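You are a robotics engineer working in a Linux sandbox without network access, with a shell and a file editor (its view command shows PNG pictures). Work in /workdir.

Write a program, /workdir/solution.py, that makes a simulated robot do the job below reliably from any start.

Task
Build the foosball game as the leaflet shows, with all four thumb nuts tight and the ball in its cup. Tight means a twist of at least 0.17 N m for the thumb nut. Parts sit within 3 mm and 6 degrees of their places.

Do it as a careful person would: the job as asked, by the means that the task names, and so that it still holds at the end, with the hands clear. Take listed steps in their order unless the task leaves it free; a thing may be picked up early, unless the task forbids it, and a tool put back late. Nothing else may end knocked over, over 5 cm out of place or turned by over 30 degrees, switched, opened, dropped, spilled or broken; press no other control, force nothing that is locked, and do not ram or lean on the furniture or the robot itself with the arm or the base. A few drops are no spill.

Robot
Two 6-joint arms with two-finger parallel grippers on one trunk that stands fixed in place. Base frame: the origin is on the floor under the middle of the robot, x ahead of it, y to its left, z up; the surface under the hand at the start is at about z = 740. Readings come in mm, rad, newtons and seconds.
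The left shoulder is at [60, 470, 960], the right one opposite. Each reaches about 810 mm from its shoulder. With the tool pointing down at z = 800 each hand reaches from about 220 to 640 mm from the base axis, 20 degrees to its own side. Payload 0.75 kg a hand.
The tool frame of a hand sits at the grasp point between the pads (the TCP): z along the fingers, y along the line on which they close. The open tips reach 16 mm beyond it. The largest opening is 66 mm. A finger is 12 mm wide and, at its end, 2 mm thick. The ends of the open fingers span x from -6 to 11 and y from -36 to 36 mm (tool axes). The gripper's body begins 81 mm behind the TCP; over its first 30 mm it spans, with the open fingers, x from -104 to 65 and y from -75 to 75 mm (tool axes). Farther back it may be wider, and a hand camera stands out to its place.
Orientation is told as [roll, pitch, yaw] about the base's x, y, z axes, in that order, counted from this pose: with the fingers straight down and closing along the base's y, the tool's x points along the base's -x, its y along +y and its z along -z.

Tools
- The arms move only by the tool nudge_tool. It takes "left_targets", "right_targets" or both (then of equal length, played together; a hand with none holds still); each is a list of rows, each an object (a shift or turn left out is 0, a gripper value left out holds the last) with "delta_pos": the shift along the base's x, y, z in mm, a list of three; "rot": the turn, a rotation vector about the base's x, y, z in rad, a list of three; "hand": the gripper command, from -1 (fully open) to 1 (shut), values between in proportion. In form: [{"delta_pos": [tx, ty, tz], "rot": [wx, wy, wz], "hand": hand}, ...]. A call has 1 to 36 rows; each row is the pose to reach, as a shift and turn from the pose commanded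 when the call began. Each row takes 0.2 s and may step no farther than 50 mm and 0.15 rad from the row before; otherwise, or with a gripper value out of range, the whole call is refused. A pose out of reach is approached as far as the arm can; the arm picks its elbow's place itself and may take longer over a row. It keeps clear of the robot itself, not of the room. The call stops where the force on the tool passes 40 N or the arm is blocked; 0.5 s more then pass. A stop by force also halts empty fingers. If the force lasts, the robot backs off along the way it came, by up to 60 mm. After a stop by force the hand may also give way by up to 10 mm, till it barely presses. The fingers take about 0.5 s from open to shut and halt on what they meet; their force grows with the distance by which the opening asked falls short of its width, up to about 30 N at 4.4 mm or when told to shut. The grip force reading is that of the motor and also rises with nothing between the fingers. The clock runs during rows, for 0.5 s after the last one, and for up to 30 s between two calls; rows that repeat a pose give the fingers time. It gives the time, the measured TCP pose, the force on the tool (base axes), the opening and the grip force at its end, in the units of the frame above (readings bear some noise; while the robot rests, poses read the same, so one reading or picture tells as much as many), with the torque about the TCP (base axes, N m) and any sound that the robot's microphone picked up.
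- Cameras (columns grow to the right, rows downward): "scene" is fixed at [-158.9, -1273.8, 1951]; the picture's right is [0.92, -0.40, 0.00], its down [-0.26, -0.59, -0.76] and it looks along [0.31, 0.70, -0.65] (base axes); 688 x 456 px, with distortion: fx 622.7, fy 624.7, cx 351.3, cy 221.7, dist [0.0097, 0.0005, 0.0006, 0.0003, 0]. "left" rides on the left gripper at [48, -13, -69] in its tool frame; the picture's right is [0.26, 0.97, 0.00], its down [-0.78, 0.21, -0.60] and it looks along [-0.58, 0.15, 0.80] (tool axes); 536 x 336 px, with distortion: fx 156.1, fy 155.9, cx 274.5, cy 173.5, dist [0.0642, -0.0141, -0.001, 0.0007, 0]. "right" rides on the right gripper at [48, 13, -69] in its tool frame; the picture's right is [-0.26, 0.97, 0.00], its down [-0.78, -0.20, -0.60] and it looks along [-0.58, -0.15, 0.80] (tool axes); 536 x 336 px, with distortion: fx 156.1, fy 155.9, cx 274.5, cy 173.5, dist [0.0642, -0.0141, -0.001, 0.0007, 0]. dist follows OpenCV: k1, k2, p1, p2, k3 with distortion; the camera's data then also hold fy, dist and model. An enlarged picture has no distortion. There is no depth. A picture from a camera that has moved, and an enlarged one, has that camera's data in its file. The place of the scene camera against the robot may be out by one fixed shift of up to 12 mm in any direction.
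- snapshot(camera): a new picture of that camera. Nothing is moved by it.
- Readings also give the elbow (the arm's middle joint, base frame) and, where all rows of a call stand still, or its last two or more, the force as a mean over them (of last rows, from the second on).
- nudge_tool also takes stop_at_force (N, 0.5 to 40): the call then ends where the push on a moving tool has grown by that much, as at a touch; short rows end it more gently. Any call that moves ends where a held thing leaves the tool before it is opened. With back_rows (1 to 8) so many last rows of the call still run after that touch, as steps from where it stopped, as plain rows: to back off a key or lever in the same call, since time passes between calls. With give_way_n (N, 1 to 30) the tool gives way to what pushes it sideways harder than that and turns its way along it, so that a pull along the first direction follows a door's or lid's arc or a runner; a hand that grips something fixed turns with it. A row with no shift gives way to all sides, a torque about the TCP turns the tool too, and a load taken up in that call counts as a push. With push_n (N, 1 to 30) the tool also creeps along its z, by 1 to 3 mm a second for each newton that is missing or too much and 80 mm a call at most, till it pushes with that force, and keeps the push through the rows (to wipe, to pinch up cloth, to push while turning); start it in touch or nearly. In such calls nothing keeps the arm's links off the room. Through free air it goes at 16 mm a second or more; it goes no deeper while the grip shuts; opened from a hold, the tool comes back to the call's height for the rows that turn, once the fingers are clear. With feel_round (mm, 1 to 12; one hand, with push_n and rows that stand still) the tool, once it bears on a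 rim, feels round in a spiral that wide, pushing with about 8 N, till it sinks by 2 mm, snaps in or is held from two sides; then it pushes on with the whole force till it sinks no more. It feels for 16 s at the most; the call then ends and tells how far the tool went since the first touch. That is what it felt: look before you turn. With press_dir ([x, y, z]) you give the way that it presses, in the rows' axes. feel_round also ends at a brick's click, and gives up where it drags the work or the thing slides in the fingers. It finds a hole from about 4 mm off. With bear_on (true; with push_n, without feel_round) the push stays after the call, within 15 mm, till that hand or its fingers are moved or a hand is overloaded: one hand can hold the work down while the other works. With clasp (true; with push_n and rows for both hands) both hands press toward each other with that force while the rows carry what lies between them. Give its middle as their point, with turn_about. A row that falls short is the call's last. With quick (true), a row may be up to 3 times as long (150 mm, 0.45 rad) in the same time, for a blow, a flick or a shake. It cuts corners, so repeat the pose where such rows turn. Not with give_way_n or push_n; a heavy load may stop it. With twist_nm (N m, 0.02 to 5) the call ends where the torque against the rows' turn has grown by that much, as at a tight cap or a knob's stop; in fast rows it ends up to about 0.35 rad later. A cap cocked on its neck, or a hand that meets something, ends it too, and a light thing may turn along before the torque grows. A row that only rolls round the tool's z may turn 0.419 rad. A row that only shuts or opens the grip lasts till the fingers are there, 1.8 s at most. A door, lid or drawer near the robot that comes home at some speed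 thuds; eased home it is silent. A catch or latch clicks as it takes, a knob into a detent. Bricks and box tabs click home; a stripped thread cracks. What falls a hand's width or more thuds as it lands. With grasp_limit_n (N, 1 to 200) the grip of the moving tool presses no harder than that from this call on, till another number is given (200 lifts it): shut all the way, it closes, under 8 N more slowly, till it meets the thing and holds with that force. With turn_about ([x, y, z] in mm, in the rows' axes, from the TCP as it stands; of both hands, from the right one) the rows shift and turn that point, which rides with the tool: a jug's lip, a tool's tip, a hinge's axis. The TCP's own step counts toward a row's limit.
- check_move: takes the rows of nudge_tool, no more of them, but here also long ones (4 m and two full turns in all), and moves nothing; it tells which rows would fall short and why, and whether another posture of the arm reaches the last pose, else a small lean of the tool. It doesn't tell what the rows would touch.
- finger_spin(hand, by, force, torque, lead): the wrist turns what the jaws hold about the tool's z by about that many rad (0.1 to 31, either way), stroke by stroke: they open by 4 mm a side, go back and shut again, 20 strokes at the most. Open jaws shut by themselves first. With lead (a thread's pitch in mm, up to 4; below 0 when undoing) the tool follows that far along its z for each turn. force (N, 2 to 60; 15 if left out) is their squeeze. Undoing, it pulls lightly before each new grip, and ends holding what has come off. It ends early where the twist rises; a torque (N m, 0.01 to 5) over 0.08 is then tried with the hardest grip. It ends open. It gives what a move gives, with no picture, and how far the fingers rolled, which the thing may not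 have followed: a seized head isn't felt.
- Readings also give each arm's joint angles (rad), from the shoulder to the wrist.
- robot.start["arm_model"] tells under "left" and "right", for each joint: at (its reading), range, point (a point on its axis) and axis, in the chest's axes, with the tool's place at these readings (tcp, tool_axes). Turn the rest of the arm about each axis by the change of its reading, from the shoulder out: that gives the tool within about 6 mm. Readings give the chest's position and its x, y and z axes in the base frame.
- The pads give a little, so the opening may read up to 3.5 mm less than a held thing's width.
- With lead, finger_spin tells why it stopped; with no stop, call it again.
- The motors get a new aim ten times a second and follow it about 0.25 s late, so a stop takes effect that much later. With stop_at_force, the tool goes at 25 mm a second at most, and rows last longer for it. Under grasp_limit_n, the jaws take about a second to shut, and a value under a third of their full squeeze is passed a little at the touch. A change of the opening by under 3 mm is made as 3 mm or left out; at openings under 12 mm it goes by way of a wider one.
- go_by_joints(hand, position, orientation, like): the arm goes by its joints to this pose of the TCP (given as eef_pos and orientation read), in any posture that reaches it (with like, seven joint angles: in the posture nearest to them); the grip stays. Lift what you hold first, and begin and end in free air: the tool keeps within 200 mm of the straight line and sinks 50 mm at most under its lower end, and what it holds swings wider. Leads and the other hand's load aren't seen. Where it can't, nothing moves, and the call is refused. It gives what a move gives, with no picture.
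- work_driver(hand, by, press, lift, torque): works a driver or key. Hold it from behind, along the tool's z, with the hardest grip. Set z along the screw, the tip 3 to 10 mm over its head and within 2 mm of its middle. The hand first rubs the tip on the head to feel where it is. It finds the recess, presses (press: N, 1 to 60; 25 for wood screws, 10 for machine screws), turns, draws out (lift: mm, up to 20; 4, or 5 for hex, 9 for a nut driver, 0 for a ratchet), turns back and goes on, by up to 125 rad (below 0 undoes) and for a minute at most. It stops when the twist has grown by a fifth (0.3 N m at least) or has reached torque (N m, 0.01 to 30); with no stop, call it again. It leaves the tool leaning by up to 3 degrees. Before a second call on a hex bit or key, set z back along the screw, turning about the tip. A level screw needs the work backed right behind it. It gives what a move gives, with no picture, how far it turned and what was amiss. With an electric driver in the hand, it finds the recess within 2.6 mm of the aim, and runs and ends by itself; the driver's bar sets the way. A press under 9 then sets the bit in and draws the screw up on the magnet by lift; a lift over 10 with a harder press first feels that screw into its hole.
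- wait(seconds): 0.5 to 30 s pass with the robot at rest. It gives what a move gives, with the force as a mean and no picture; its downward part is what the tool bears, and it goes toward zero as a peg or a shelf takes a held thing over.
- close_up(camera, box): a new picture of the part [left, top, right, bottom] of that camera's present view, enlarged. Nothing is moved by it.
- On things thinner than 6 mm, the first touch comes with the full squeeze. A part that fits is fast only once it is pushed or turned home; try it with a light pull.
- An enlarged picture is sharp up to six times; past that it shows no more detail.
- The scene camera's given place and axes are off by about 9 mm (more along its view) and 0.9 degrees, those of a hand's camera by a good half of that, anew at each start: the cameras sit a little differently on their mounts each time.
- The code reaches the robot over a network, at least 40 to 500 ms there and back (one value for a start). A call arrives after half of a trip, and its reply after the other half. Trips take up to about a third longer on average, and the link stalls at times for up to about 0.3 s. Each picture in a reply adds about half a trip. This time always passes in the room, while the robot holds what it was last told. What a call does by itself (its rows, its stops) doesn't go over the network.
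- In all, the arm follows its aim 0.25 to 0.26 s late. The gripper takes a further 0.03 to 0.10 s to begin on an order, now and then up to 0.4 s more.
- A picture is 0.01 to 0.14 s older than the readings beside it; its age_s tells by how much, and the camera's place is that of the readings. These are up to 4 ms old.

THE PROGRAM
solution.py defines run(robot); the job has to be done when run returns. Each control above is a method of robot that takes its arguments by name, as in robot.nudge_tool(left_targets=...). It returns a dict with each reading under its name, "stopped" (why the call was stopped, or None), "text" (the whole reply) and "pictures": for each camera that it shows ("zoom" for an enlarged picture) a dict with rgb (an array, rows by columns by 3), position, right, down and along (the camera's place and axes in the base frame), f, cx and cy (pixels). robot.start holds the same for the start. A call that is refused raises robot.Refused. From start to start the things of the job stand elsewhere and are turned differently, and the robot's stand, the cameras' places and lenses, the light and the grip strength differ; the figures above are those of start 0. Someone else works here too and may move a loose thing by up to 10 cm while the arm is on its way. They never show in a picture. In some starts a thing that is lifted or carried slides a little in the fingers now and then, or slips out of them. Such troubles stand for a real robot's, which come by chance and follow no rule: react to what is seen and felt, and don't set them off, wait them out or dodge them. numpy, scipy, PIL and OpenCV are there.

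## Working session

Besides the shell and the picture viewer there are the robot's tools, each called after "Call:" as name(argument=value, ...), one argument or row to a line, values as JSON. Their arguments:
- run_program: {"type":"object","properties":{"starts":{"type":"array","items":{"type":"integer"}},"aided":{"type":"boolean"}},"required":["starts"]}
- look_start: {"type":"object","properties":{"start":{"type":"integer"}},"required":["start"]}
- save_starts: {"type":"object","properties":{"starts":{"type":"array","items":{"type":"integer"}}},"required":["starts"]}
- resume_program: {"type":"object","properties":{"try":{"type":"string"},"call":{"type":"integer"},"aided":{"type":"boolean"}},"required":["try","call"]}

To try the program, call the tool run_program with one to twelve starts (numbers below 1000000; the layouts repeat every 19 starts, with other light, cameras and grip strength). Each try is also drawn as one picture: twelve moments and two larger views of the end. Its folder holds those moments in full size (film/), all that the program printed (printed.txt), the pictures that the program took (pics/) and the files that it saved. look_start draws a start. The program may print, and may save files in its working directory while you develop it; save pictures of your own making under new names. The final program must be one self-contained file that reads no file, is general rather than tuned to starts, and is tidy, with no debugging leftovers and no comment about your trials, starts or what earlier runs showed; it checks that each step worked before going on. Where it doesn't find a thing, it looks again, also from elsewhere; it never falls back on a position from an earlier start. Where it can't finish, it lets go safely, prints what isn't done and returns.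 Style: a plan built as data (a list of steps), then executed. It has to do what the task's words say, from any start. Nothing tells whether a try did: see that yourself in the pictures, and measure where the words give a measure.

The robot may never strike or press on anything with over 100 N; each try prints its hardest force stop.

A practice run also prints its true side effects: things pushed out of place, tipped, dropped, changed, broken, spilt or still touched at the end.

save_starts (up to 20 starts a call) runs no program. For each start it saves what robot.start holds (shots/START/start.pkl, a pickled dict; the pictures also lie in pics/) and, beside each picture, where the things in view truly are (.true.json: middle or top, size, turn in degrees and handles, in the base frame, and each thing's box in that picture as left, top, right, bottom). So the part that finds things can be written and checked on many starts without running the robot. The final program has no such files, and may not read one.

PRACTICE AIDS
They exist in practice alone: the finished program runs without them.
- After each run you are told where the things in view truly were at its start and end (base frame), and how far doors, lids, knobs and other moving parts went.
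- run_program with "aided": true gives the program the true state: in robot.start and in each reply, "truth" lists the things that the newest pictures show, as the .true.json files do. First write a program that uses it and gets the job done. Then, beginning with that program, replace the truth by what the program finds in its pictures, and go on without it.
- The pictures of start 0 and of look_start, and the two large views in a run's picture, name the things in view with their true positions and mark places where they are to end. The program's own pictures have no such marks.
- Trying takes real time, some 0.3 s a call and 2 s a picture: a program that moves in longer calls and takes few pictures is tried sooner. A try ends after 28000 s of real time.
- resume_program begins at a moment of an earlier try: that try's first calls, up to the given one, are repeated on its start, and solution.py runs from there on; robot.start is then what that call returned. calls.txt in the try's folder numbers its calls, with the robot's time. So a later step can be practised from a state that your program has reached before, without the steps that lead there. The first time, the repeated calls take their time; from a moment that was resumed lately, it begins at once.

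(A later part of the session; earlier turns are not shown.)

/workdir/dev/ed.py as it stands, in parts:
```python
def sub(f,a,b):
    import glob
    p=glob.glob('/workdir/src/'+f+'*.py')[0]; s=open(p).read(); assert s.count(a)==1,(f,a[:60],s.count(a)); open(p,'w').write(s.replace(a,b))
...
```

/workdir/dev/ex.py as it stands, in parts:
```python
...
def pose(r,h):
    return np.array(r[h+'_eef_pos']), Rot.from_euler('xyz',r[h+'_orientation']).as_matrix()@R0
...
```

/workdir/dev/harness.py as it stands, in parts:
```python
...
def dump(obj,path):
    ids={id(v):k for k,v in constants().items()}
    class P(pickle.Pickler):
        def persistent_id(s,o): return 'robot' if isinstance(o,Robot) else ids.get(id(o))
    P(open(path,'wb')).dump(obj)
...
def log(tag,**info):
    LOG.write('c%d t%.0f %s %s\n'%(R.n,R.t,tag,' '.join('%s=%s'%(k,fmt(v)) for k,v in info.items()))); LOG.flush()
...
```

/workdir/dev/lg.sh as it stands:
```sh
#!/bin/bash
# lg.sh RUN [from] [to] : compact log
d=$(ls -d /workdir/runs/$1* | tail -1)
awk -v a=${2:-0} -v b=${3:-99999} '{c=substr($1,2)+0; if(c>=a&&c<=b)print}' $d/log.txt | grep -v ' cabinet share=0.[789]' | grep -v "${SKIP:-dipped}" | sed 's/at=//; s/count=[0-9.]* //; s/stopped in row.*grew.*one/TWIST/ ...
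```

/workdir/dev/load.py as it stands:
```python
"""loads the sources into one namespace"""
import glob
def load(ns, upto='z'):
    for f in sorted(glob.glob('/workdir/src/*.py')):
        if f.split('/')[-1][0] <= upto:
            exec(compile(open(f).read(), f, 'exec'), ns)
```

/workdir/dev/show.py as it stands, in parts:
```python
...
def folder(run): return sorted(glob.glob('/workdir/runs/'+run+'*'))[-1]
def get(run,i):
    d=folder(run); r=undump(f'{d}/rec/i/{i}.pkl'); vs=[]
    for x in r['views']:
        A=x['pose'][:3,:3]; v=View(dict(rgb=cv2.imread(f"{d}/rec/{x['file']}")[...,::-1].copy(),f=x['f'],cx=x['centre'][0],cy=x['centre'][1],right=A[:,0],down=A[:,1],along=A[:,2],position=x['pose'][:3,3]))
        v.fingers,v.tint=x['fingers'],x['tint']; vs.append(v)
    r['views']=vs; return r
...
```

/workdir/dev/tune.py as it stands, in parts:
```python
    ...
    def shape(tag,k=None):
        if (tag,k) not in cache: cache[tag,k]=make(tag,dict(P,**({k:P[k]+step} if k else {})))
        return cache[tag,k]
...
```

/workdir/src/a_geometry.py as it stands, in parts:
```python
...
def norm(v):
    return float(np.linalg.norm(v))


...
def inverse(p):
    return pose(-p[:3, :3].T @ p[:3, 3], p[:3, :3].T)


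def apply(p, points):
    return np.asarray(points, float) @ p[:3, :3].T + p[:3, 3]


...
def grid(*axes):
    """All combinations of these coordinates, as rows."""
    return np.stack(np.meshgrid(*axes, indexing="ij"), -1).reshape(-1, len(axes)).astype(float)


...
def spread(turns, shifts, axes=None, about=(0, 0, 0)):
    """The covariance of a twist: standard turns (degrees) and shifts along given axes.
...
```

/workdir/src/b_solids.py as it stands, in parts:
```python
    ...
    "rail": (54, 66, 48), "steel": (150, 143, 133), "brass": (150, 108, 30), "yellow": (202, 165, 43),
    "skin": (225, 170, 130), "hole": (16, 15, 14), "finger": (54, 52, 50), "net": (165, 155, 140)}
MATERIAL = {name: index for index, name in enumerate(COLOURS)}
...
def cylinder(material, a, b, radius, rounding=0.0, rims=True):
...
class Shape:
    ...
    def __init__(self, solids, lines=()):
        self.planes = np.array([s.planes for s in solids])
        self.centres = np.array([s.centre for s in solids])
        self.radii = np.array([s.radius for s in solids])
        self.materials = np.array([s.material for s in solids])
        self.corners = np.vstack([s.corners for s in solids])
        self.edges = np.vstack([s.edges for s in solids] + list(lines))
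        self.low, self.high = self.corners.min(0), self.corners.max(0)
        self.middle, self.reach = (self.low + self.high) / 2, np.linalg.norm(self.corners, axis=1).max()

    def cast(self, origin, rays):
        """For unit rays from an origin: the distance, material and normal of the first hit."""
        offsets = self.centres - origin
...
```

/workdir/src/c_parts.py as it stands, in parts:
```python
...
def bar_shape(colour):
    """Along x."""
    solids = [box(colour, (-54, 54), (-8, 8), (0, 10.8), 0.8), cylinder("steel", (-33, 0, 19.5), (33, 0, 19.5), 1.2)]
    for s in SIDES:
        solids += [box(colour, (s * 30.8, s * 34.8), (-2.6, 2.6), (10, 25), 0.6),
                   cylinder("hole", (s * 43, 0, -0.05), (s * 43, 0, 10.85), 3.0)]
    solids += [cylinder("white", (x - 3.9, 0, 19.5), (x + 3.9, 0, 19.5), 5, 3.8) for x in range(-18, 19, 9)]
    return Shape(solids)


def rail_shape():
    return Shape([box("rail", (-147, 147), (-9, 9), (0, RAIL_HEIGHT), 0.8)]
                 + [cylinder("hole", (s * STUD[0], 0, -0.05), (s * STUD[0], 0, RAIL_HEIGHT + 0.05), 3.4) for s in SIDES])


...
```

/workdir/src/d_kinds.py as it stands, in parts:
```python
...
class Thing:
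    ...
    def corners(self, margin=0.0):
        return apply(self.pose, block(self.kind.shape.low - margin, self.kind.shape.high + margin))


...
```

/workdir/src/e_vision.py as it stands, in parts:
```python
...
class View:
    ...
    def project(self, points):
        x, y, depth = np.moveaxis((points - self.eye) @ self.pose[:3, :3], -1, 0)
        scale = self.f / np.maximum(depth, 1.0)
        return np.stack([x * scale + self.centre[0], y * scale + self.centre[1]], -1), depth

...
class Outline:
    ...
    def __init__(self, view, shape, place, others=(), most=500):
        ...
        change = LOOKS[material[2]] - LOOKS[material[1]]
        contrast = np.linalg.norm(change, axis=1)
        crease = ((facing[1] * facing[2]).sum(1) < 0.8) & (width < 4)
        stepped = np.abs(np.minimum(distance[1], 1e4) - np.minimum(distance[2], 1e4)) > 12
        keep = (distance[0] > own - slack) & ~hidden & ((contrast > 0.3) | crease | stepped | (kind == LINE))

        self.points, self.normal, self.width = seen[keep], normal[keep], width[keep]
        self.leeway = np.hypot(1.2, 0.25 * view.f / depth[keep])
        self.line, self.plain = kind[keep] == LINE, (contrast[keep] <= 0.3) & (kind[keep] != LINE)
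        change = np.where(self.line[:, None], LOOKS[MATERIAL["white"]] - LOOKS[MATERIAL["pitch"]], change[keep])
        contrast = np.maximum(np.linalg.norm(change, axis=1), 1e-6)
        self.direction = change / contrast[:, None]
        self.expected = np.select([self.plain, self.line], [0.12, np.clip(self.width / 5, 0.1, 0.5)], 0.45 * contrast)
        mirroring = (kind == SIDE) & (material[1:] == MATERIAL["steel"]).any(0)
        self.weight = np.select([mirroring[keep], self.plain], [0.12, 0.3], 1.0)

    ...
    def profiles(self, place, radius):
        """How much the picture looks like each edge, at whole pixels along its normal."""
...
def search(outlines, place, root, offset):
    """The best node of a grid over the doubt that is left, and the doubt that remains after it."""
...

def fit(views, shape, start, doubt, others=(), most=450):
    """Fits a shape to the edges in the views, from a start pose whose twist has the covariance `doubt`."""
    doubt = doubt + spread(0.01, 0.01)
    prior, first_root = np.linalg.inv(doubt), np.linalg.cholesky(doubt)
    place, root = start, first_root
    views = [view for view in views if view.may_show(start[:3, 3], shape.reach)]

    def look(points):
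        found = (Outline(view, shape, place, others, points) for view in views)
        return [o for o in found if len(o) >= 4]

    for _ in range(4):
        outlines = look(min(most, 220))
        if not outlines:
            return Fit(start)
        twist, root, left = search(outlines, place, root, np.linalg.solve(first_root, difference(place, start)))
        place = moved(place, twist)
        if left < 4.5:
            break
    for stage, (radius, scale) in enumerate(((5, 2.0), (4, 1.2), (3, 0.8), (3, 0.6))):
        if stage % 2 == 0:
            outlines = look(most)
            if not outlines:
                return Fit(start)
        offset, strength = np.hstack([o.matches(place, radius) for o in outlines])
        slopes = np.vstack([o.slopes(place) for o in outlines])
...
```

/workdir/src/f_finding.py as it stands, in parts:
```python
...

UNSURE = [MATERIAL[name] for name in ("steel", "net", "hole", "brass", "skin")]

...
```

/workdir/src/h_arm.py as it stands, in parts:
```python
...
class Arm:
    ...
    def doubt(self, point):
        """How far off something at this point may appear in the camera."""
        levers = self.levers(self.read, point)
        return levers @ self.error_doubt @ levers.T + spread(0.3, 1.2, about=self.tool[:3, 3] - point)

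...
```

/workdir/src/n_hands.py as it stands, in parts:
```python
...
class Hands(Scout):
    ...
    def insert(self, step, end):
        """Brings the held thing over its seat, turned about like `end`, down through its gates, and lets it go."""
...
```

View /tmp/m.png

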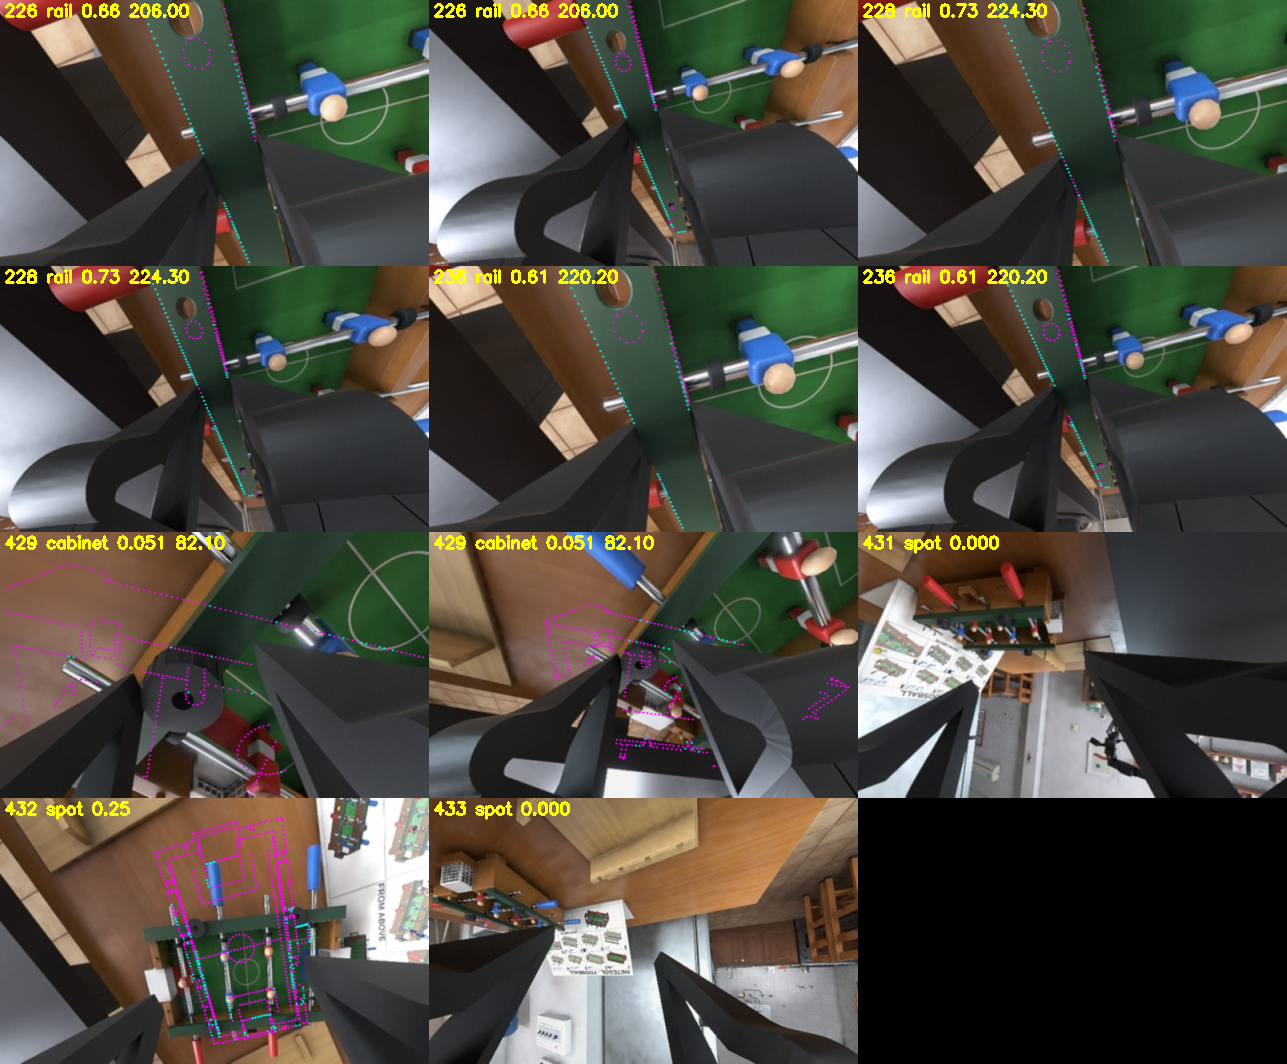

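```bash
cd /workdir && W=150 SKIP='dipped\|hauled\|kept' dev/lg.sh 038_start8 1335 1383 | head -24; for s in 0 2 6 8 9; do echo "== $s"; awk '/ nut height/{h=$4} /stroke stopped=stopped/{sub(/.*angle/,"angle"); printf "\n%s %s | ",h,$0} / wring /{sub(/twist=/,"",$4); printf "%s ",$4} END{print ""}' runs/038_start$s/log.txt; done; grep -h "stroke stopped=stopped" runs/038_start8/log.txt | tail -2
```

```text
c1335 t2098 #433 spot q=0.000
c1338 t2104 #434 spot q=0.000
c1340 t2111 #435 spot q=0.43 (456.3,-118.1,737.9|-20 t1)
c1348 t2128 close in miss=[ 0.14 -1.43 0.61]
c1350 t2131 pin opening=4.90
c1354 t2135 pull pin=4 whole=(-30,0) gone=[-31.13 0.39 0 ] opening=4.90 to=(424.9,-116.1,740.0|-20 t0)
c1361 t2142 #440 thumb nut s=0.82 (386.0,-18.9,834.2|-20 t0)
c1365 t2149 nut height=-0.55 miss=[ 0.07 0.05 -0.37 0.34 0.23 -0.82] opening=22.10
c1366 t2150 reply stopped=TWIST
c1366 t2150 stroke stopped=TWIST angle=-2.58 moment=[-0.15, -0.05, -0.2]
c1372 t2154 #442 thumb nut s=0.83 (380.9,-22.5,834.1|-19 t0)
c1376 t2162 nut height=-0.72 miss=[-0.21 0.07 -0.09 -0.21 0.29 -1.05] opening=21.80
c1377 t2163 wring twist=0.17 opening=21.60
c1378 t2164 wring twist=0.42 opening=21.60
c1379 t2165 wring twist=0.41 opening=22.10
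c1383 t2169 TRUTH off=goal at the red end [0, -1, -1] t180; red keeper rod [2, 3, 0] t9; red forward rod [2, 4, 0] t9; blue forward rod [1, 1, 0] t9; 
c1383 t2169 CHECKPOINT done=12 cpu=250
== 0

height=0.88 angle=1.86 moment=[-0.27, 0.13, -0.35] | 0.48 0.54 
height=0.28 angle=2.31 moment=[-0.31, 0.12, -0.35] | 0.25 0.19 0.070 0.13 0.39 0.56 
height=0.59 angle=2.21 moment=[-0.17, -0.02, -0.47] | 0.32 0.26 0.16 0.080 0.28 0.56 
height=0.73 angle=1.61 moment=[-0.13, 0.05, -0.35] | 0.57 0.31 
== 2

height=0.46 angle=1.80 moment=[0.34, -0.2, -0.05] | 0.21 0.32 0.39 
height=0.41 angle=2.01 moment=[-0.17, 0.13, -0.35] | 0.26 0.45 0.52 
height=-0.13 angle=2.42 moment=[-0.37, -0.09, -0.38] | 0.37 0.31 
height=1.00 angle=2.15 moment=[-0.04, -0.04, -0.36] | 0.18 0.15 0.25 0.50 0.61 
== 6

height=0.19 angle=2.67 moment=[0.25, -0.08, -0.19] | 0.59 0.48 
height=-0.089 angle=1.97 moment=[0.08, -0.15, -0.22] | 0.35 0.55 
height=0.36 angle=1.64 moment=[-0.35, -0.15, -0.23] | 0.30 0.30 
height=0.35 angle=1.72 moment=[0.14, -0.05, -0.38] | 0.53 0.60 
== 8

height=-0.43 angle=1.79 moment=[-0.16, -0.1, -0.33] | 0.41 0.31 
height=1.15 angle=2.10 moment=[0.38, -0.32, -0.11] | 0.33 0.36 
height=1.28 angle=2.20 moment=[0.13, 0.08, -0.22] | 0.060 -0.040 0.26 0.39 0.38 
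height=1.23 angle=2.32 moment=[0.35, -0.15, -0.25] | 
height=-0.55 angle=-2.58 moment=[-0.15, -0.05, -0.2] | 0.17 0.42 0.41 
== 9

height=-0.63 angle=1.90 moment=[-0.27, -0.09, -0.39] | 
height=-1.36 angle=-2.43 moment=[-0.27, -0.03, -0.4] | 0.22 0.22 0.030 0.17 0.46 0.58 
height=1.07 angle=2.15 moment=[0.23, -0.37, -0.27] | 0.040 0.10 0.33 0.58 
height=1.22 angle=2.21 moment=[0.21, -0.36, -0.36] | 0.26 0.060 0.12 0.42 0.46 
height=0.54 angle=2.54 moment=[0.3, 0.31, -0.55] | 0.52 0.51 
c1317 t2063 stroke stopped=stopped in row 15 (right hand): the torque grew by the amount asked; the commanded pose is now the measured one angle=2.32 moment=[0.35, -0.15, -0.25]
c1366 t2150 stroke stopped=stopped in row 3 (right hand): the torque grew by the amount asked; the commanded pose is now the measured one angle=-2.58 moment=[-0.15, -0.05, -0.2]
```

```bash
cd /workdir && W=150 SKIP='dipped\|hauled\|kept' dev/lg.sh 038_start0 297 330; python3 dev/show.py 038_start0 107,108,109,110,111,112 0.7
```

```text
c297 t493 #103 red forward rod s=0.68 (322.4,-2.4,814.9|-91 t10)
c297 t493 seated miss=[[-1.1, -0.5, 0.9], [-1.1, -0.2, 1.6]] s=0.68
c298 t493 TRUTH off=red forward rod [1, -1, 0] t9
c298 t493 CHECKPOINT done=3 cpu=98
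c300 t502 #105 refound red keeper rod q=0.78 (393.0,381.1,796.3|0 t7)
c300 t502 #107 refound blue forward rod q=0.68 (426.7,448.1,778.1|11 t1)
c300 t502 leg arm=left cost=0.43 last=True start=(359.0,380.0,803.6|-1 t12) end=(463.5,26.9,821.2|-91 t9)
c303 t511 #108 red keeper rod s=0.79 (391.1,381.4,796.7|0 t9)
c305 t514 close in miss=[ 1.29 0.63 -0.03]
c307 t517 shut opening=6.50 miss=[-0.18 -0.66 0.12 1.59 -0.28 -0.14]
c310 t518 #109 red keeper rod s=0.18 (391.1,380.0,836.4|-3 t15)
c310 t518 #110 red keeper rod s=0.37 (389.5,382.0,825.3|-1 t22)
c310 t518 trouble text=the red keeper rod does not sit in the fingers as it should
c314 t523 #111 red keeper rod s=0.15 (392.7,495.4,805.4|13 t3)
c314 t523 #112 red keeper rod s=0.29 (394.0,494.1,792.1|16 t29)
c314 t523 trouble text=the red keeper rod does not sit in the fingers as it should
c318 t532 #113 red keeper rod s=0.20 (364.9,502.7,810.5|177 t4)
c318 t532 #114 red keeper rod s=0.67 (364.2,503.3,808.1|-180 t28)
```

View /tmp/m.png

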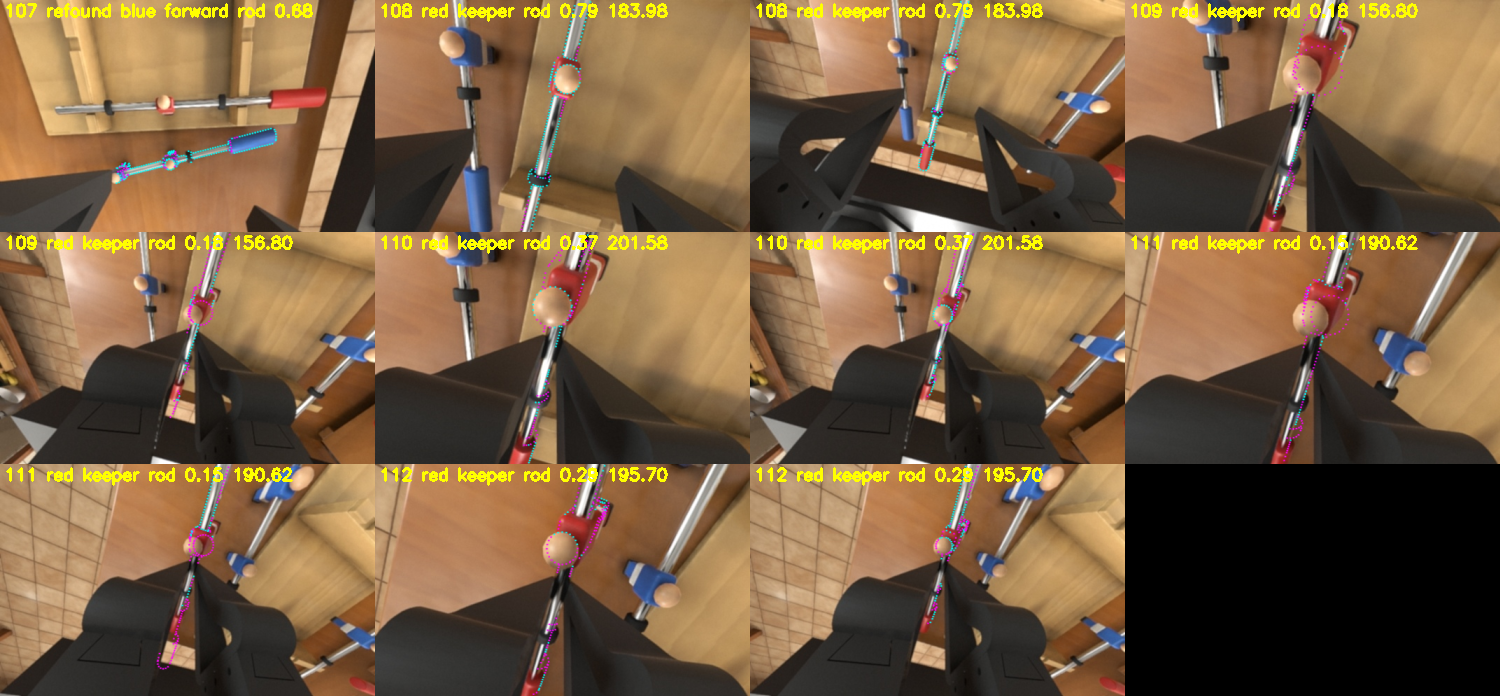

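```bash
cd /workdir
cat > solution.py <<'E'
import numpy as np
from scipy.spatial.transform import Rotation as Ro
def run(robot):
    p=np.array(robot.start['left_eef_pos']); o=Ro.from_euler('xyz',robot.start['left_orientation'])
    def ask(pos,R,hand=-1):
        row={'delta_pos':(np.array(pos)-p).tolist(),'rot':(R*o.inv()).as_rotvec().tolist(),'hand':hand}
        return robot.check_move(left_targets=[row])
    r=ask((205,80,759),Ro.from_euler('z',0)); print(r.keys()); print(r['text'][:700])
    r=ask((330,80,759),Ro.from_euler('z',0)); print(r['text'][:500])
    r=ask((226,70,759),Ro.from_euler('z',105-180,degrees=True)); print(r['text'][:500])
    r=ask((226,70,759),Ro.from_euler('z',105,degrees=True)); print(r['text'][:500])
E
```

```text
(no output)
```

Call:
run_program(
  starts=[2],
  aided=true,
)

```text
start 2: the program ran to its end; ended at 0 s after 4 calls; force stops 0; side effects: none; picture: runs/039_start2/film.png
truly, at the start (base frame, mm): foosball cabinet middle [456.0, 30.0, 791.0], turned 175.0 degrees; red keeper rod middle [356.0, 433.0, 787.0], turned -79.0 degrees; blue forward rod middle [411.0, 390.0, 787.0], turned 101.0 degrees; red forward rod middle [376.0, 330.0, 787.0], turned -79.0 degrees; blue keeper rod middle [431.0, 287.0, 787.0], turned 101.0 degrees; side rail middle [408.0, -173.0, 762.0], turned -6.0 degrees; goal middle [376.0, -267.0, 773.0], turned -96.0 degrees; red score bar middle [435.0, -307.0, 760.0], turned -6.0 degrees; side rail middle [403.0, -217.0, 762.0], turned -6.0 degrees; goal middle [368.0, -333.0, 773.0], turned -96.0 degrees; blue score bar middle [481.0, -312.0, 760.0], turned -6.0 degrees; yellow ball middle [528.0, -315.0, 758.0], turned -97.0 degrees; thumb nut middle [270.0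, -257.0, 756.0], turned -96.0 degrees; thumb nut middle [260.0, -327.0, 756.0], turned 5.0 degrees; thumb nut middle [277.0, -390.0, 748.0], turned 0.0 degrees; thumb nut middle [308.0, -318.0, 756.0], turned -96.0 degrees
truly, at the end (base frame, mm): foosball cabinet middle [456.0, 30.0, 791.0], turned 175.0 degrees; red keeper rod middle [356.0, 433.0, 787.0], turned -79.0 degrees; blue forward rod middle [411.0, 390.0, 787.0], turned 101.0 degrees; red forward rod middle [376.0, 330.0, 787.0], turned -79.0 degrees; blue keeper rod middle [431.0, 287.0, 787.0], turned 101.0 degrees; side rail middle [408.0, -173.0, 762.0], turned -6.0 degrees; goal middle [376.0, -267.0, 773.0], turned -96.0 degrees; red score bar middle [435.0, -307.0, 760.0], turned -6.0 degrees; side rail middle [403.0, -217.0, 762.0], turned -6.0 degrees; goal middle [368.0, -333.0, 773.0], turned -96.0 degrees; blue score bar middle [481.0, -312.0, 760.0], turned -6.0 degrees; yellow ball middle [528.0, -315.0, 758.0], turned -97.0 degrees; thumb nut middle [270.0, -257.0, 756.0], turned -96.0 degrees; thumb nut middle [260.0, -327.0, 756.0], turned 5.0 degrees; thumb nut middle [277.0, -390.0, 748.0], turned 0.0 degrees; thumb nut middle [308.0, -318.0, 756.0], turned -96.0 degrees
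dict_keys(['stopped', 'text', 'left hand would fall short', 'truth', 'pictures'])
left hand would fall short: row 1 (row 1: the arm would meet the robot's body; short by 4.0 mm and 0.0 rad; no clear posture reaches the last pose from here; it does with the tool turned by [-0.192, 0.192, 0.0] rad about the base axes)
every row is in reach
left hand would fall short: row 1 (row 1: the arm would meet the robot's body; short by 29.0 mm and 0.14 rad; no clear posture reaches the last pose from here; it does with the tool turned by [-0.14, 0.506, 0.0] rad about the base axes)
left hand would fall short: row 1 (row 1: the arm would meet the robot's body; short by 25.0 mm and 0.175 rad; no clear posture reaches the last pose from here; it does with the tool turned by [-0.14, 0.506, 0.0] rad about the base axes)
```

```bash
cd /workdir && cat > solution.py <<'E'
import sys; sys.path.insert(0,'/workdir/dev')
import harness as H
import numpy as np, json
from scipy.spatial.transform import Rotation as Ro
def run(robot):
    p=np.array(robot.start['left_eef_pos']); o=Ro.from_euler('xyz',robot.start['left_orientation']); out=[]
    def ask(pos,R,hand):
        row={'delta_pos':(np.array(pos)-p).tolist(),'rot':(R*o.inv()).as_rotvec().tolist(),'hand':hand}
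        return robot.check_move(left_targets=[row])['text']
    for y,z,hand,tilt in ((80,759,-1,0),(80,759,0.5,0),(80,800,-1,0),(80,840,-1,0),(200,759,-1,0),(80,759,-1,20),(80,759,-1,-20),(80,880,-1,0)):
        line=[]
        for yaw in (-170,-135,-90,-45,0,45,90):
            R=Ro.from_euler('y',tilt,degrees=True)*Ro.from_euler('z',yaw,degrees=True)
            lo,hi=120,340
            for _ in range(6):
                m=(lo+hi)/2; t=ask((m,y,z),R,hand)
                if 'body' in t or 'itself' in t: lo=m
                else: hi=m
            line.append(int(hi)); out.append((y,z,hand,tilt,yaw,hi))
        print(y,z,hand,tilt,line)
    json.dump(out,open('scan.json','w'))
E
```

```text
(no output)
```

Call:
run_program(
  starts=[2],
)

```text
start 2: the program ran to its end; ended at 19 s after 336 calls; force stops 0; side effects: none; picture: runs/040_start2/film.png
truly, at the start (base frame, mm): foosball cabinet middle [456.0, 30.0, 791.0], turned 175.0 degrees; red keeper rod middle [356.0, 433.0, 787.0], turned -79.0 degrees; blue forward rod middle [411.0, 390.0, 787.0], turned 101.0 degrees; red forward rod middle [376.0, 330.0, 787.0], turned -79.0 degrees; blue keeper rod middle [431.0, 287.0, 787.0], turned 101.0 degrees; side rail middle [408.0, -173.0, 762.0], turned -6.0 degrees; goal middle [376.0, -267.0, 773.0], turned -96.0 degrees; red score bar middle [435.0, -307.0, 760.0], turned -6.0 degrees; side rail middle [403.0, -217.0, 762.0], turned -6.0 degrees; goal middle [368.0, -333.0, 773.0], turned -96.0 degrees; blue score bar middle [481.0, -312.0, 760.0], turned -6.0 degrees; yellow ball middle [528.0, -315.0, 758.0], turned -97.0 degrees; thumb nut middle [270.0, -257.0, 756.0], turned -96.0 degrees; thumb nut middle [260.0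, -327.0, 756.0], turned 5.0 degrees; thumb nut middle [277.0, -390.0, 748.0], turned 0.0 degrees; thumb nut middle [308.0, -318.0, 756.0], turned -96.0 degrees
truly, at the end (base frame, mm): foosball cabinet middle [456.0, 30.0, 791.0], turned 175.0 degrees; red keeper rod middle [356.0, 433.0, 787.0], turned -79.0 degrees; blue forward rod middle [411.0, 390.0, 787.0], turned 101.0 degrees; red forward rod middle [376.0, 330.0, 787.0], turned -79.0 degrees; blue keeper rod middle [431.0, 287.0, 787.0], turned 101.0 degrees; side rail middle [408.0, -173.0, 762.0], turned -6.0 degrees; goal middle [376.0, -267.0, 773.0], turned -96.0 degrees; red score bar middle [435.0, -307.0, 760.0], turned -6.0 degrees; side rail middle [403.0, -217.0, 762.0], turned -6.0 degrees; goal middle [368.0, -333.0, 773.0], turned -96.0 degrees; blue score bar middle [481.0, -312.0, 760.0], turned -6.0 degrees; yellow ball middle [528.0, -315.0, 758.0], turned -97.0 degrees; thumb nut middle [270.0, -257.0, 756.0], turned -96.0 degrees; thumb nut middle [260.0, -327.0, 756.0], turned 5.0 degrees; thumb nut middle [277.0, -390.0, 748.0], turned 0.0 degrees; thumb nut middle [308.0, -318.0, 756.0], turned -96.0 degrees
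80 759 -1 0 [216, 236, 236, 240, 205, 240, 240]
80 759 0.5 0 [216, 236, 236, 240, 205, 240, 240]
80 800 -1 0 [202, 223, 230, 226, 195, 230, 230]
80 840 -1 0 [178, 144, 212, 209, 185, 209, 212]
200 759 -1 0 [216, 236, 236, 240, 205, 240, 240]
80 759 -1 20 [195, 216, 219, 219, 188, 219, 219]
80 759 -1 -20 [315, 267, 278, 267, 267, 271, 274]
80 880 -1 0 [123, 123, 123, 123, 123, 123, 123]
```

```bash
cd /workdir && cat dev/show.py | head -50; cat dev/ed.py; grep -h " mesh " runs/038_start{0,2,6,9,12}/log.txt | head -12; for s in 0 2 6 9 12; do echo $s $(grep -h " mesh " runs/038_start$s/log.txt | awk '{print $3}' | tr '\n' ' '); done
```

```text
"""show.py RUN ids [scale]: draws recorded fits"""
import sys,glob; sys.path.insert(0,'/workdir/dev')
from harness import *
globals().update({k:v for k,v in F.__dict__.items() if not k.startswith('__')})
exec(open('/workdir/dev/draw.py').read())
def folder(run): return sorted(glob.glob('/workdir/runs/'+run+'*'))[-1]
def get(run,i):
    d=folder(run); r=undump(f'{d}/rec/i/{i}.pkl'); vs=[]
    for x in r['views']:
        A=x['pose'][:3,:3]; v=View(dict(rgb=cv2.imread(f"{d}/rec/{x['file']}")[...,::-1].copy(),f=x['f'],cx=x['centre'][0],cy=x['centre'][1],right=A[:,0],down=A[:,1],along=A[:,2],position=x['pose'][:3,3]))
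        v.fingers,v.tint=x['fingers'],x['tint']; vs.append(v)
    r['views']=vs; return r
if __name__=='__main__':
    ims=[];labels=[]
    for a in sys.argv[2].split(','):
        run=sys.argv[1]
        if ':' in a: run,a=a.split(':')
        only=a.endswith('n'); plain=a.endswith('p'); a=a.rstrip('np')
        for i in range(int(a.split('-')[0]),int(a.split('-')[-1])+1):
            r=get(run,i)
            for v in r['views'][:1 if only else 9]:
                ims.append(draw(v,[] if plain else r['bodies'])); labels.append('%d %s '%(i,r['tag'])+' '.join(fmt(x) for x in r['info'].values()))
    sc=float(sys.argv[3]) if len(sys.argv)>3 else 0.75
    mont(ims,cols=max(1,min(len(ims),int(1650/536/sc))),scale=sc,labels=labels)
def sub(f,a,b):
    import glob
    p=glob.glob('/workdir/src/'+f+'*.py')[0]; s=open(p).read(); assert s.count(a)==1,(f,a[:60],s.count(a)); open(p,'w').write(s.replace(a,b))
def between(f,a,b,new):
    import glob
    p=glob.glob('/workdir/src/'+f+'*.py')[0]; s=open(p).read(); assert s.count(a)==1,(f,a,s.count(a)); i=s.index(a); j=s.index(b,i+1) if b else len(s); open(p,'w').write(s[:i]+new+s[j:])
c141 t268 #45 mesh side=-1 mesh=0.014 at=(376.7,-407.4,748.2|90 t0)
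c143 t272 #47 mesh side=1 mesh=0.006 at=(375.8,-407.3,747.5|90 t2)
c187 t337 #64 mesh side=-1 mesh=0.006 at=(375.7,-340.8,747.6|-90 t2)
c189 t342 #66 mesh side=1 mesh=0.013 at=(377.3,-341.3,748.7|-90 t1)
c219 t391 #74 mesh side=-1 mesh=0.007 at=(368.7,-343.8,748.5|62 t4)
c221 t396 #76 mesh side=1 mesh=0.026 at=(368.4,-343.3,747.5|62 t0)
c118 t213 #36 mesh side=-1 mesh=0.005 at=(378.8,-271.1,749.0|-95 t10)
c120 t217 #38 mesh side=1 mesh=0.014 at=(379.5,-269.0,749.4|-96 t0)
c170 t288 #58 mesh side=-1 mesh=0.006 at=(370.8,-334.0,748.5|-96 t4)
c172 t293 #60 mesh side=1 mesh=0.013 at=(372.3,-335.1,749.4|-96 t0)
c119 t242 #47 mesh side=-1 mesh=0.005 at=(376.7,-293.4,748.3|-90 t10)
c121 t246 #49 mesh side=1 mesh=0.014 at=(379.6,-291.7,749.6|-90 t0)
0 #45 #47 #64 #66 #74 #76
2 #36 #38 #58 #60
6 #47 #49 #60 #62 #90 #92 #101 #103 #112 #114 #124 #126
9 #67 #69 #86 #88 #94 #96
12 #68 #70 #86 #88 #94 #96
```

```bash
cd /workdir && cat > /tmp/rect.py <<'E'
import sys; sys.path.insert(0,'/workdir/dev')
from show import *
rows=[]
for run,ids in (('038_start0',(45,47,74,76)),('038_start8',(95,)),('038_start12',(70,)),('038_start9',(69,))):
  for i in ids:
    r=get(run,i); v=r['views'][0]; p=r['bodies'][0][1]; ims=[]
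    eye=apply(inverse(p),v.eye); s=np.sign(eye[0]); t=np.sign(eye[1])
    for g in (grid([16.0*s],np.arange(-30,30,.2),np.arange(53,-3,-.2)), grid(np.arange(-30,30,.2),np.arange(-28,28,.2),[50.0])):
        px=v.project(apply(p,g))[0].astype(np.float32).reshape(300,280,2).transpose(1,0,2)
        ims.append(cv2.remap(v.rgb,np.ascontiguousarray(px[...,0]),np.ascontiguousarray(px[...,1]),cv2.INTER_CUBIC))
    rows.append(np.vstack(ims)); print(run,i,eye.round(0))
cv2.imwrite('/tmp/m.png',cv2.resize(np.hstack(rows)[...,::-1],None,fx=.8,fy=.8))
E
python3 /tmp/rect.py
```

```text
038_start0 45 [-120.   -1.  166.]
038_start0 47 [125.   0. 160.]
038_start0 74 [-128.    3.  158.]
038_start0 76 [120.   2. 165.]
038_start8 95 [124.   0. 157.]
038_start12 70 [128.  -1. 160.]
038_start9 69 [ 92. -36. 177.]
```

View /tmp/m.png

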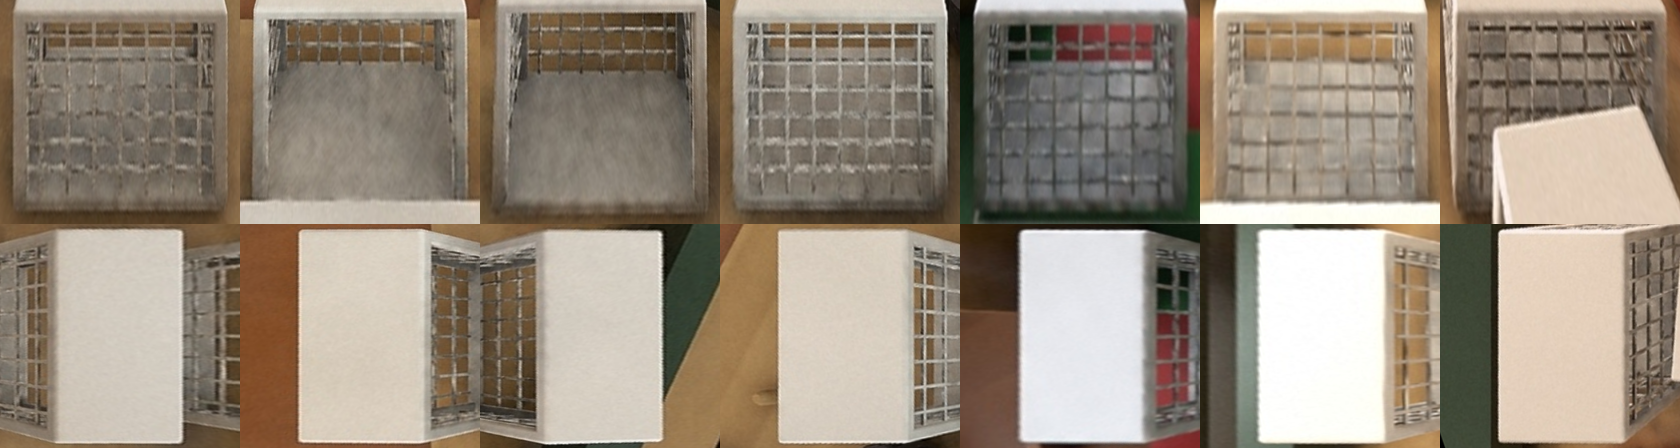

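```bash
cd /workdir && cp -r src /tmp/src_038 && python3 - <<'E'
import sys; sys.path.insert(0,'dev')
from ed import *
sub('b_','"hole": (16, 15, 14), ','"hole": (16, 15, 14), "bore": (16, 15, 14),\n    ')
sub('b_','''"skin": (225, 170, 130), "hole": (16, 15, 14), "bore": (16, 15, 14),
    "finger": (54, 52, 50), "net": (165, 155, 140)}''','''"skin": (225, 170, 130), "finger": (54, 52, 50), "net": (165, 155, 140), "hole": (16, 15, 14), "bore": (16, 15, 14)}''')
sub('c_','cylinder("hole", (s * 43','cylinder("bore", (s * 43')
sub('c_','cylinder("hole", (s * STUD[0]','cylinder("bore", (s * STUD[0]')
sub('f_','"hole", "brass"','"hole", "bore", "brass"')
sub('e_','''        self.line, self.plain = kind[keep] == LINE, (contrast[keep] <= 0.3) & (kind[keep] != LINE)
''','''        bore = (material[1:, keep] == MATERIAL["bore"]).any(0)
        self.line, self.plain = kind[keep] == LINE, ((contrast[keep] <= 0.3) | bore) & (kind[keep] != LINE)
''')
sub('e_','np.select([mirroring[keep], self.plain], [0.12, 0.3], 1.0)','np.select([bore, mirroring[keep], self.plain], [2.5, 0.12, 0.3], 1.0)')
E
cat > /tmp/t1.py <<'E'
import sys,re; sys.path.insert(0,'/workdir/dev')
from show import *
for s in (8,12,0,6):
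    run='038_start%d'%s; out=[]
    for l in open(folder(run)+'/log.txt'):
        m=re.search(r'#(\d+) rail share=([\d.]+)',l)
        if not m: continue
        r=get(run,int(m[1])); p=r['bodies'][0][1]
        f=fit(r['views'],RAIL.shape,p,spread((2,4,1.5),(4,1.5,3),p))
        d=apply(inverse(p),f.pose[:3,3]); out.append('%s:%s>%.2f x%.1f'%(m[1],m[2],f.share,d[0]))
    print(s,'; '.join(out[:14]+out[-5:]))
E
python3 /tmp/t1.py
```

```text
8 222:0.91>0.76 x0.0; 223:0.82>0.61 x0.1; 224:0.79>0.65 x-0.6; 226:0.66>0.53 x-0.6; 228:0.73>0.66 x-7.6; 230:0.70>0.56 x-1.0; 232:0.64>0.48 x-2.2; 234:0.65>0.52 x-2.4; 236:0.61>0.48 x-0.9; 238:0.62>0.49 x-0.9; 240:0.62>0.46 x-1.5; 242:0.65>0.50 x-0.5; 244:0.63>0.46 x-1.9; 246:0.64>0.44 x-1.8; 283:0.88>0.84 x0.0; 284:0.71>0.73 x0.1; 286:0.79>0.81 x-0.0; 288:0.81>0.81 x-0.1; 292:0.75>0.66 x0.0
12 168:0.93>0.81 x-0.5; 169:0.86>0.81 x-0.4; 179:0.94>0.88 x0.5; 180:0.90>0.86 x0.4; 181:0.71>0.68 x-1.0; 183:0.63>0.52 x0.7; 185:0.75>0.53 x1.2; 187:0.67>0.63 x0.5; 189:0.51>0.56 x-0.0; 193:0.24>0.16 x0.1; 197:0.29>0.32 x-0.2; 205:0.90>0.72 x-0.7; 206:0.83>0.85 x-0.3; 207:0.37>0.46 x-0.2; 236:0.56>0.54 x-0.2; 237:0.78>0.46 x-0.4; 239:0.73>0.54 x0.0; 241:0.81>0.51 x0.5; 245:0.79>0.50 x-0.2
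0 164:0.94>0.90 x-0.0; 165:0.89>0.89 x-0.1; 166:0.54>0.42 x0.1; 168:0.58>0.40 x1.4; 170:0.59>0.42 x0.0; 174:0.82>0.61 x-0.1; 179:0.67>0.59 x-0.2; 180:0.56>0.62 x-0.5; 181:0.68>0.63 x-0.7; 183:0.83>0.67 x-0.4; 185:0.82>0.62 x-0.1; 189:0.83>0.55 x0.1; 180:0.56>0.62 x-0.5; 181:0.68>0.63 x-0.7; 183:0.83>0.67 x-0.4; 185:0.82>0.62 x-0.1; 189:0.83>0.55 x0.1
6 202:0.93>0.87 x-0.2; 203:0.89>0.87 x0.5; 204:0.85>0.85 x0.5; 206:0.86>0.87 x0.4; 208:0.84>0.81 x-0.5; 210:0.89>0.86 x-0.1; 214:0.78>0.54 x-0.3; 222:0.47>0.47 x0.1; 225:0.51>0.49 x-0.2; 226:0.63>0.61 x0.1; 227:0.67>0.58 x-0.0; 229:0.79>0.62 x-0.2; 231:0.73>0.60 x-0.3; 235:0.83>0.60 x-0.2; 226:0.63>0.61 x0.1; 227:0.67>0.58 x-0.0; 229:0.79>0.62 x-0.2; 231:0.73>0.60 x-0.3; 235:0.83>0.60 x-0.2
```

```bash
cd /workdir && python3 - <<'E'
import sys; sys.path.insert(0,'dev')
from ed import *
sub('e_','[2.5, 0.12, 0.3], 1.0)','[1.0, 0.12, 0.3], 1.0)')
sub('b_','''np.linalg.norm(self.corners, axis=1).max()

    def cast''','''np.linalg.norm(self.corners, axis=1).max()
        self.slender = np.ptp(self.corners[:, 0]) > 4 * np.ptp(self.corners[:, 1:], axis=0).max()

    def cast''')
sub('e_','''def fit(views,''','''def slid(outlines, place, doubt):
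    """The best-looking pose along a slender thing's length, on which most of its edges are silent."""
    size = math.sqrt(place[:3, 0] @ doubt[3:, 3:] @ place[:3, 0])

    def score(x):
        there = place @ pose(EX * x)
        return sum(np.minimum(o.profiles(there, 1).max(1), 1) @ o.weight for o in outlines) - 0.4 * (x / size) ** 2

    return place @ pose(EX * max(np.linspace(-3.5, 3.5, 2 * int(7 * min(size, 5)) + 3) * size, key=score))


def fit(views,''')
sub('e_','''            if not outlines:
                return Fit(start)
        offset''','''            if not outlines:
                return Fit(start)
        if stage == 1 and shape.slender:
            place = slid(outlines, place, doubt)
        offset''')
E
python3 /tmp/t1.py
```

```text
8 222:0.91>0.77 x0.4; 223:0.82>0.80 x-6.6; 224:0.79>0.84 x-7.4; 226:0.66>0.68 x-7.2; 228:0.73>0.63 x-7.9; 230:0.70>0.70 x-7.1; 232:0.64>0.64 x-7.4; 234:0.65>0.66 x-7.8; 236:0.61>0.64 x-7.7; 238:0.62>0.64 x-7.7; 240:0.62>0.62 x-8.2; 242:0.65>0.65 x-7.7; 244:0.63>0.51 x-8.1; 246:0.64>0.54 x-8.1; 283:0.88>0.87 x0.7; 284:0.71>0.75 x0.1; 286:0.79>0.81 x-0.0; 288:0.81>0.80 x-0.0; 292:0.75>0.66 x0.0
12 168:0.93>0.81 x-0.5; 169:0.86>0.79 x-0.4; 179:0.94>0.88 x0.6; 180:0.90>0.89 x-0.3; 181:0.71>0.66 x-1.0; 183:0.63>0.53 x0.2; 185:0.75>0.51 x1.2; 187:0.67>0.60 x0.5; 189:0.51>0.51 x-0.2; 193:0.24>0.12 x-0.1; 197:0.29>0.29 x-0.8; 205:0.90>0.77 x-0.2; 206:0.83>0.85 x-0.4; 207:0.37>0.35 x-0.5; 236:0.56>0.52 x-0.9; 237:0.78>0.42 x0.1; 239:0.73>0.47 x0.1; 241:0.81>0.45 x0.5; 245:0.79>0.48 x-0.1
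0 164:0.94>0.91 x-0.0; 165:0.89>0.92 x-0.2; 166:0.54>0.34 x0.3; 168:0.58>0.40 x0.8; 170:0.59>0.35 x0.0; 174:0.82>0.61 x-0.8; 179:0.67>0.54 x-0.2; 180:0.56>0.58 x-0.4; 181:0.68>0.62 x-0.5; 183:0.83>0.61 x-0.3; 185:0.82>0.56 x0.0; 189:0.83>0.55 x0.1; 180:0.56>0.58 x-0.4; 181:0.68>0.62 x-0.5; 183:0.83>0.61 x-0.3; 185:0.82>0.56 x0.0; 189:0.83>0.55 x0.1
6 202:0.93>0.88 x0.5; 203:0.89>0.90 x0.6; 204:0.85>0.85 x0.5; 206:0.86>0.89 x0.4; 208:0.84>0.81 x-0.4; 210:0.89>0.85 x-0.1; 214:0.78>0.53 x-0.3; 222:0.47>0.39 x0.3; 225:0.51>0.42 x-0.3; 226:0.63>0.55 x0.1; 227:0.67>0.53 x0.0; 229:0.79>0.55 x-0.2; 231:0.73>0.53 x-0.3; 235:0.83>0.60 x-0.2; 226:0.63>0.55 x0.1; 227:0.67>0.53 x0.0; 229:0.79>0.55 x-0.2; 231:0.73>0.53 x-0.3; 235:0.83>0.60 x-0.2
```

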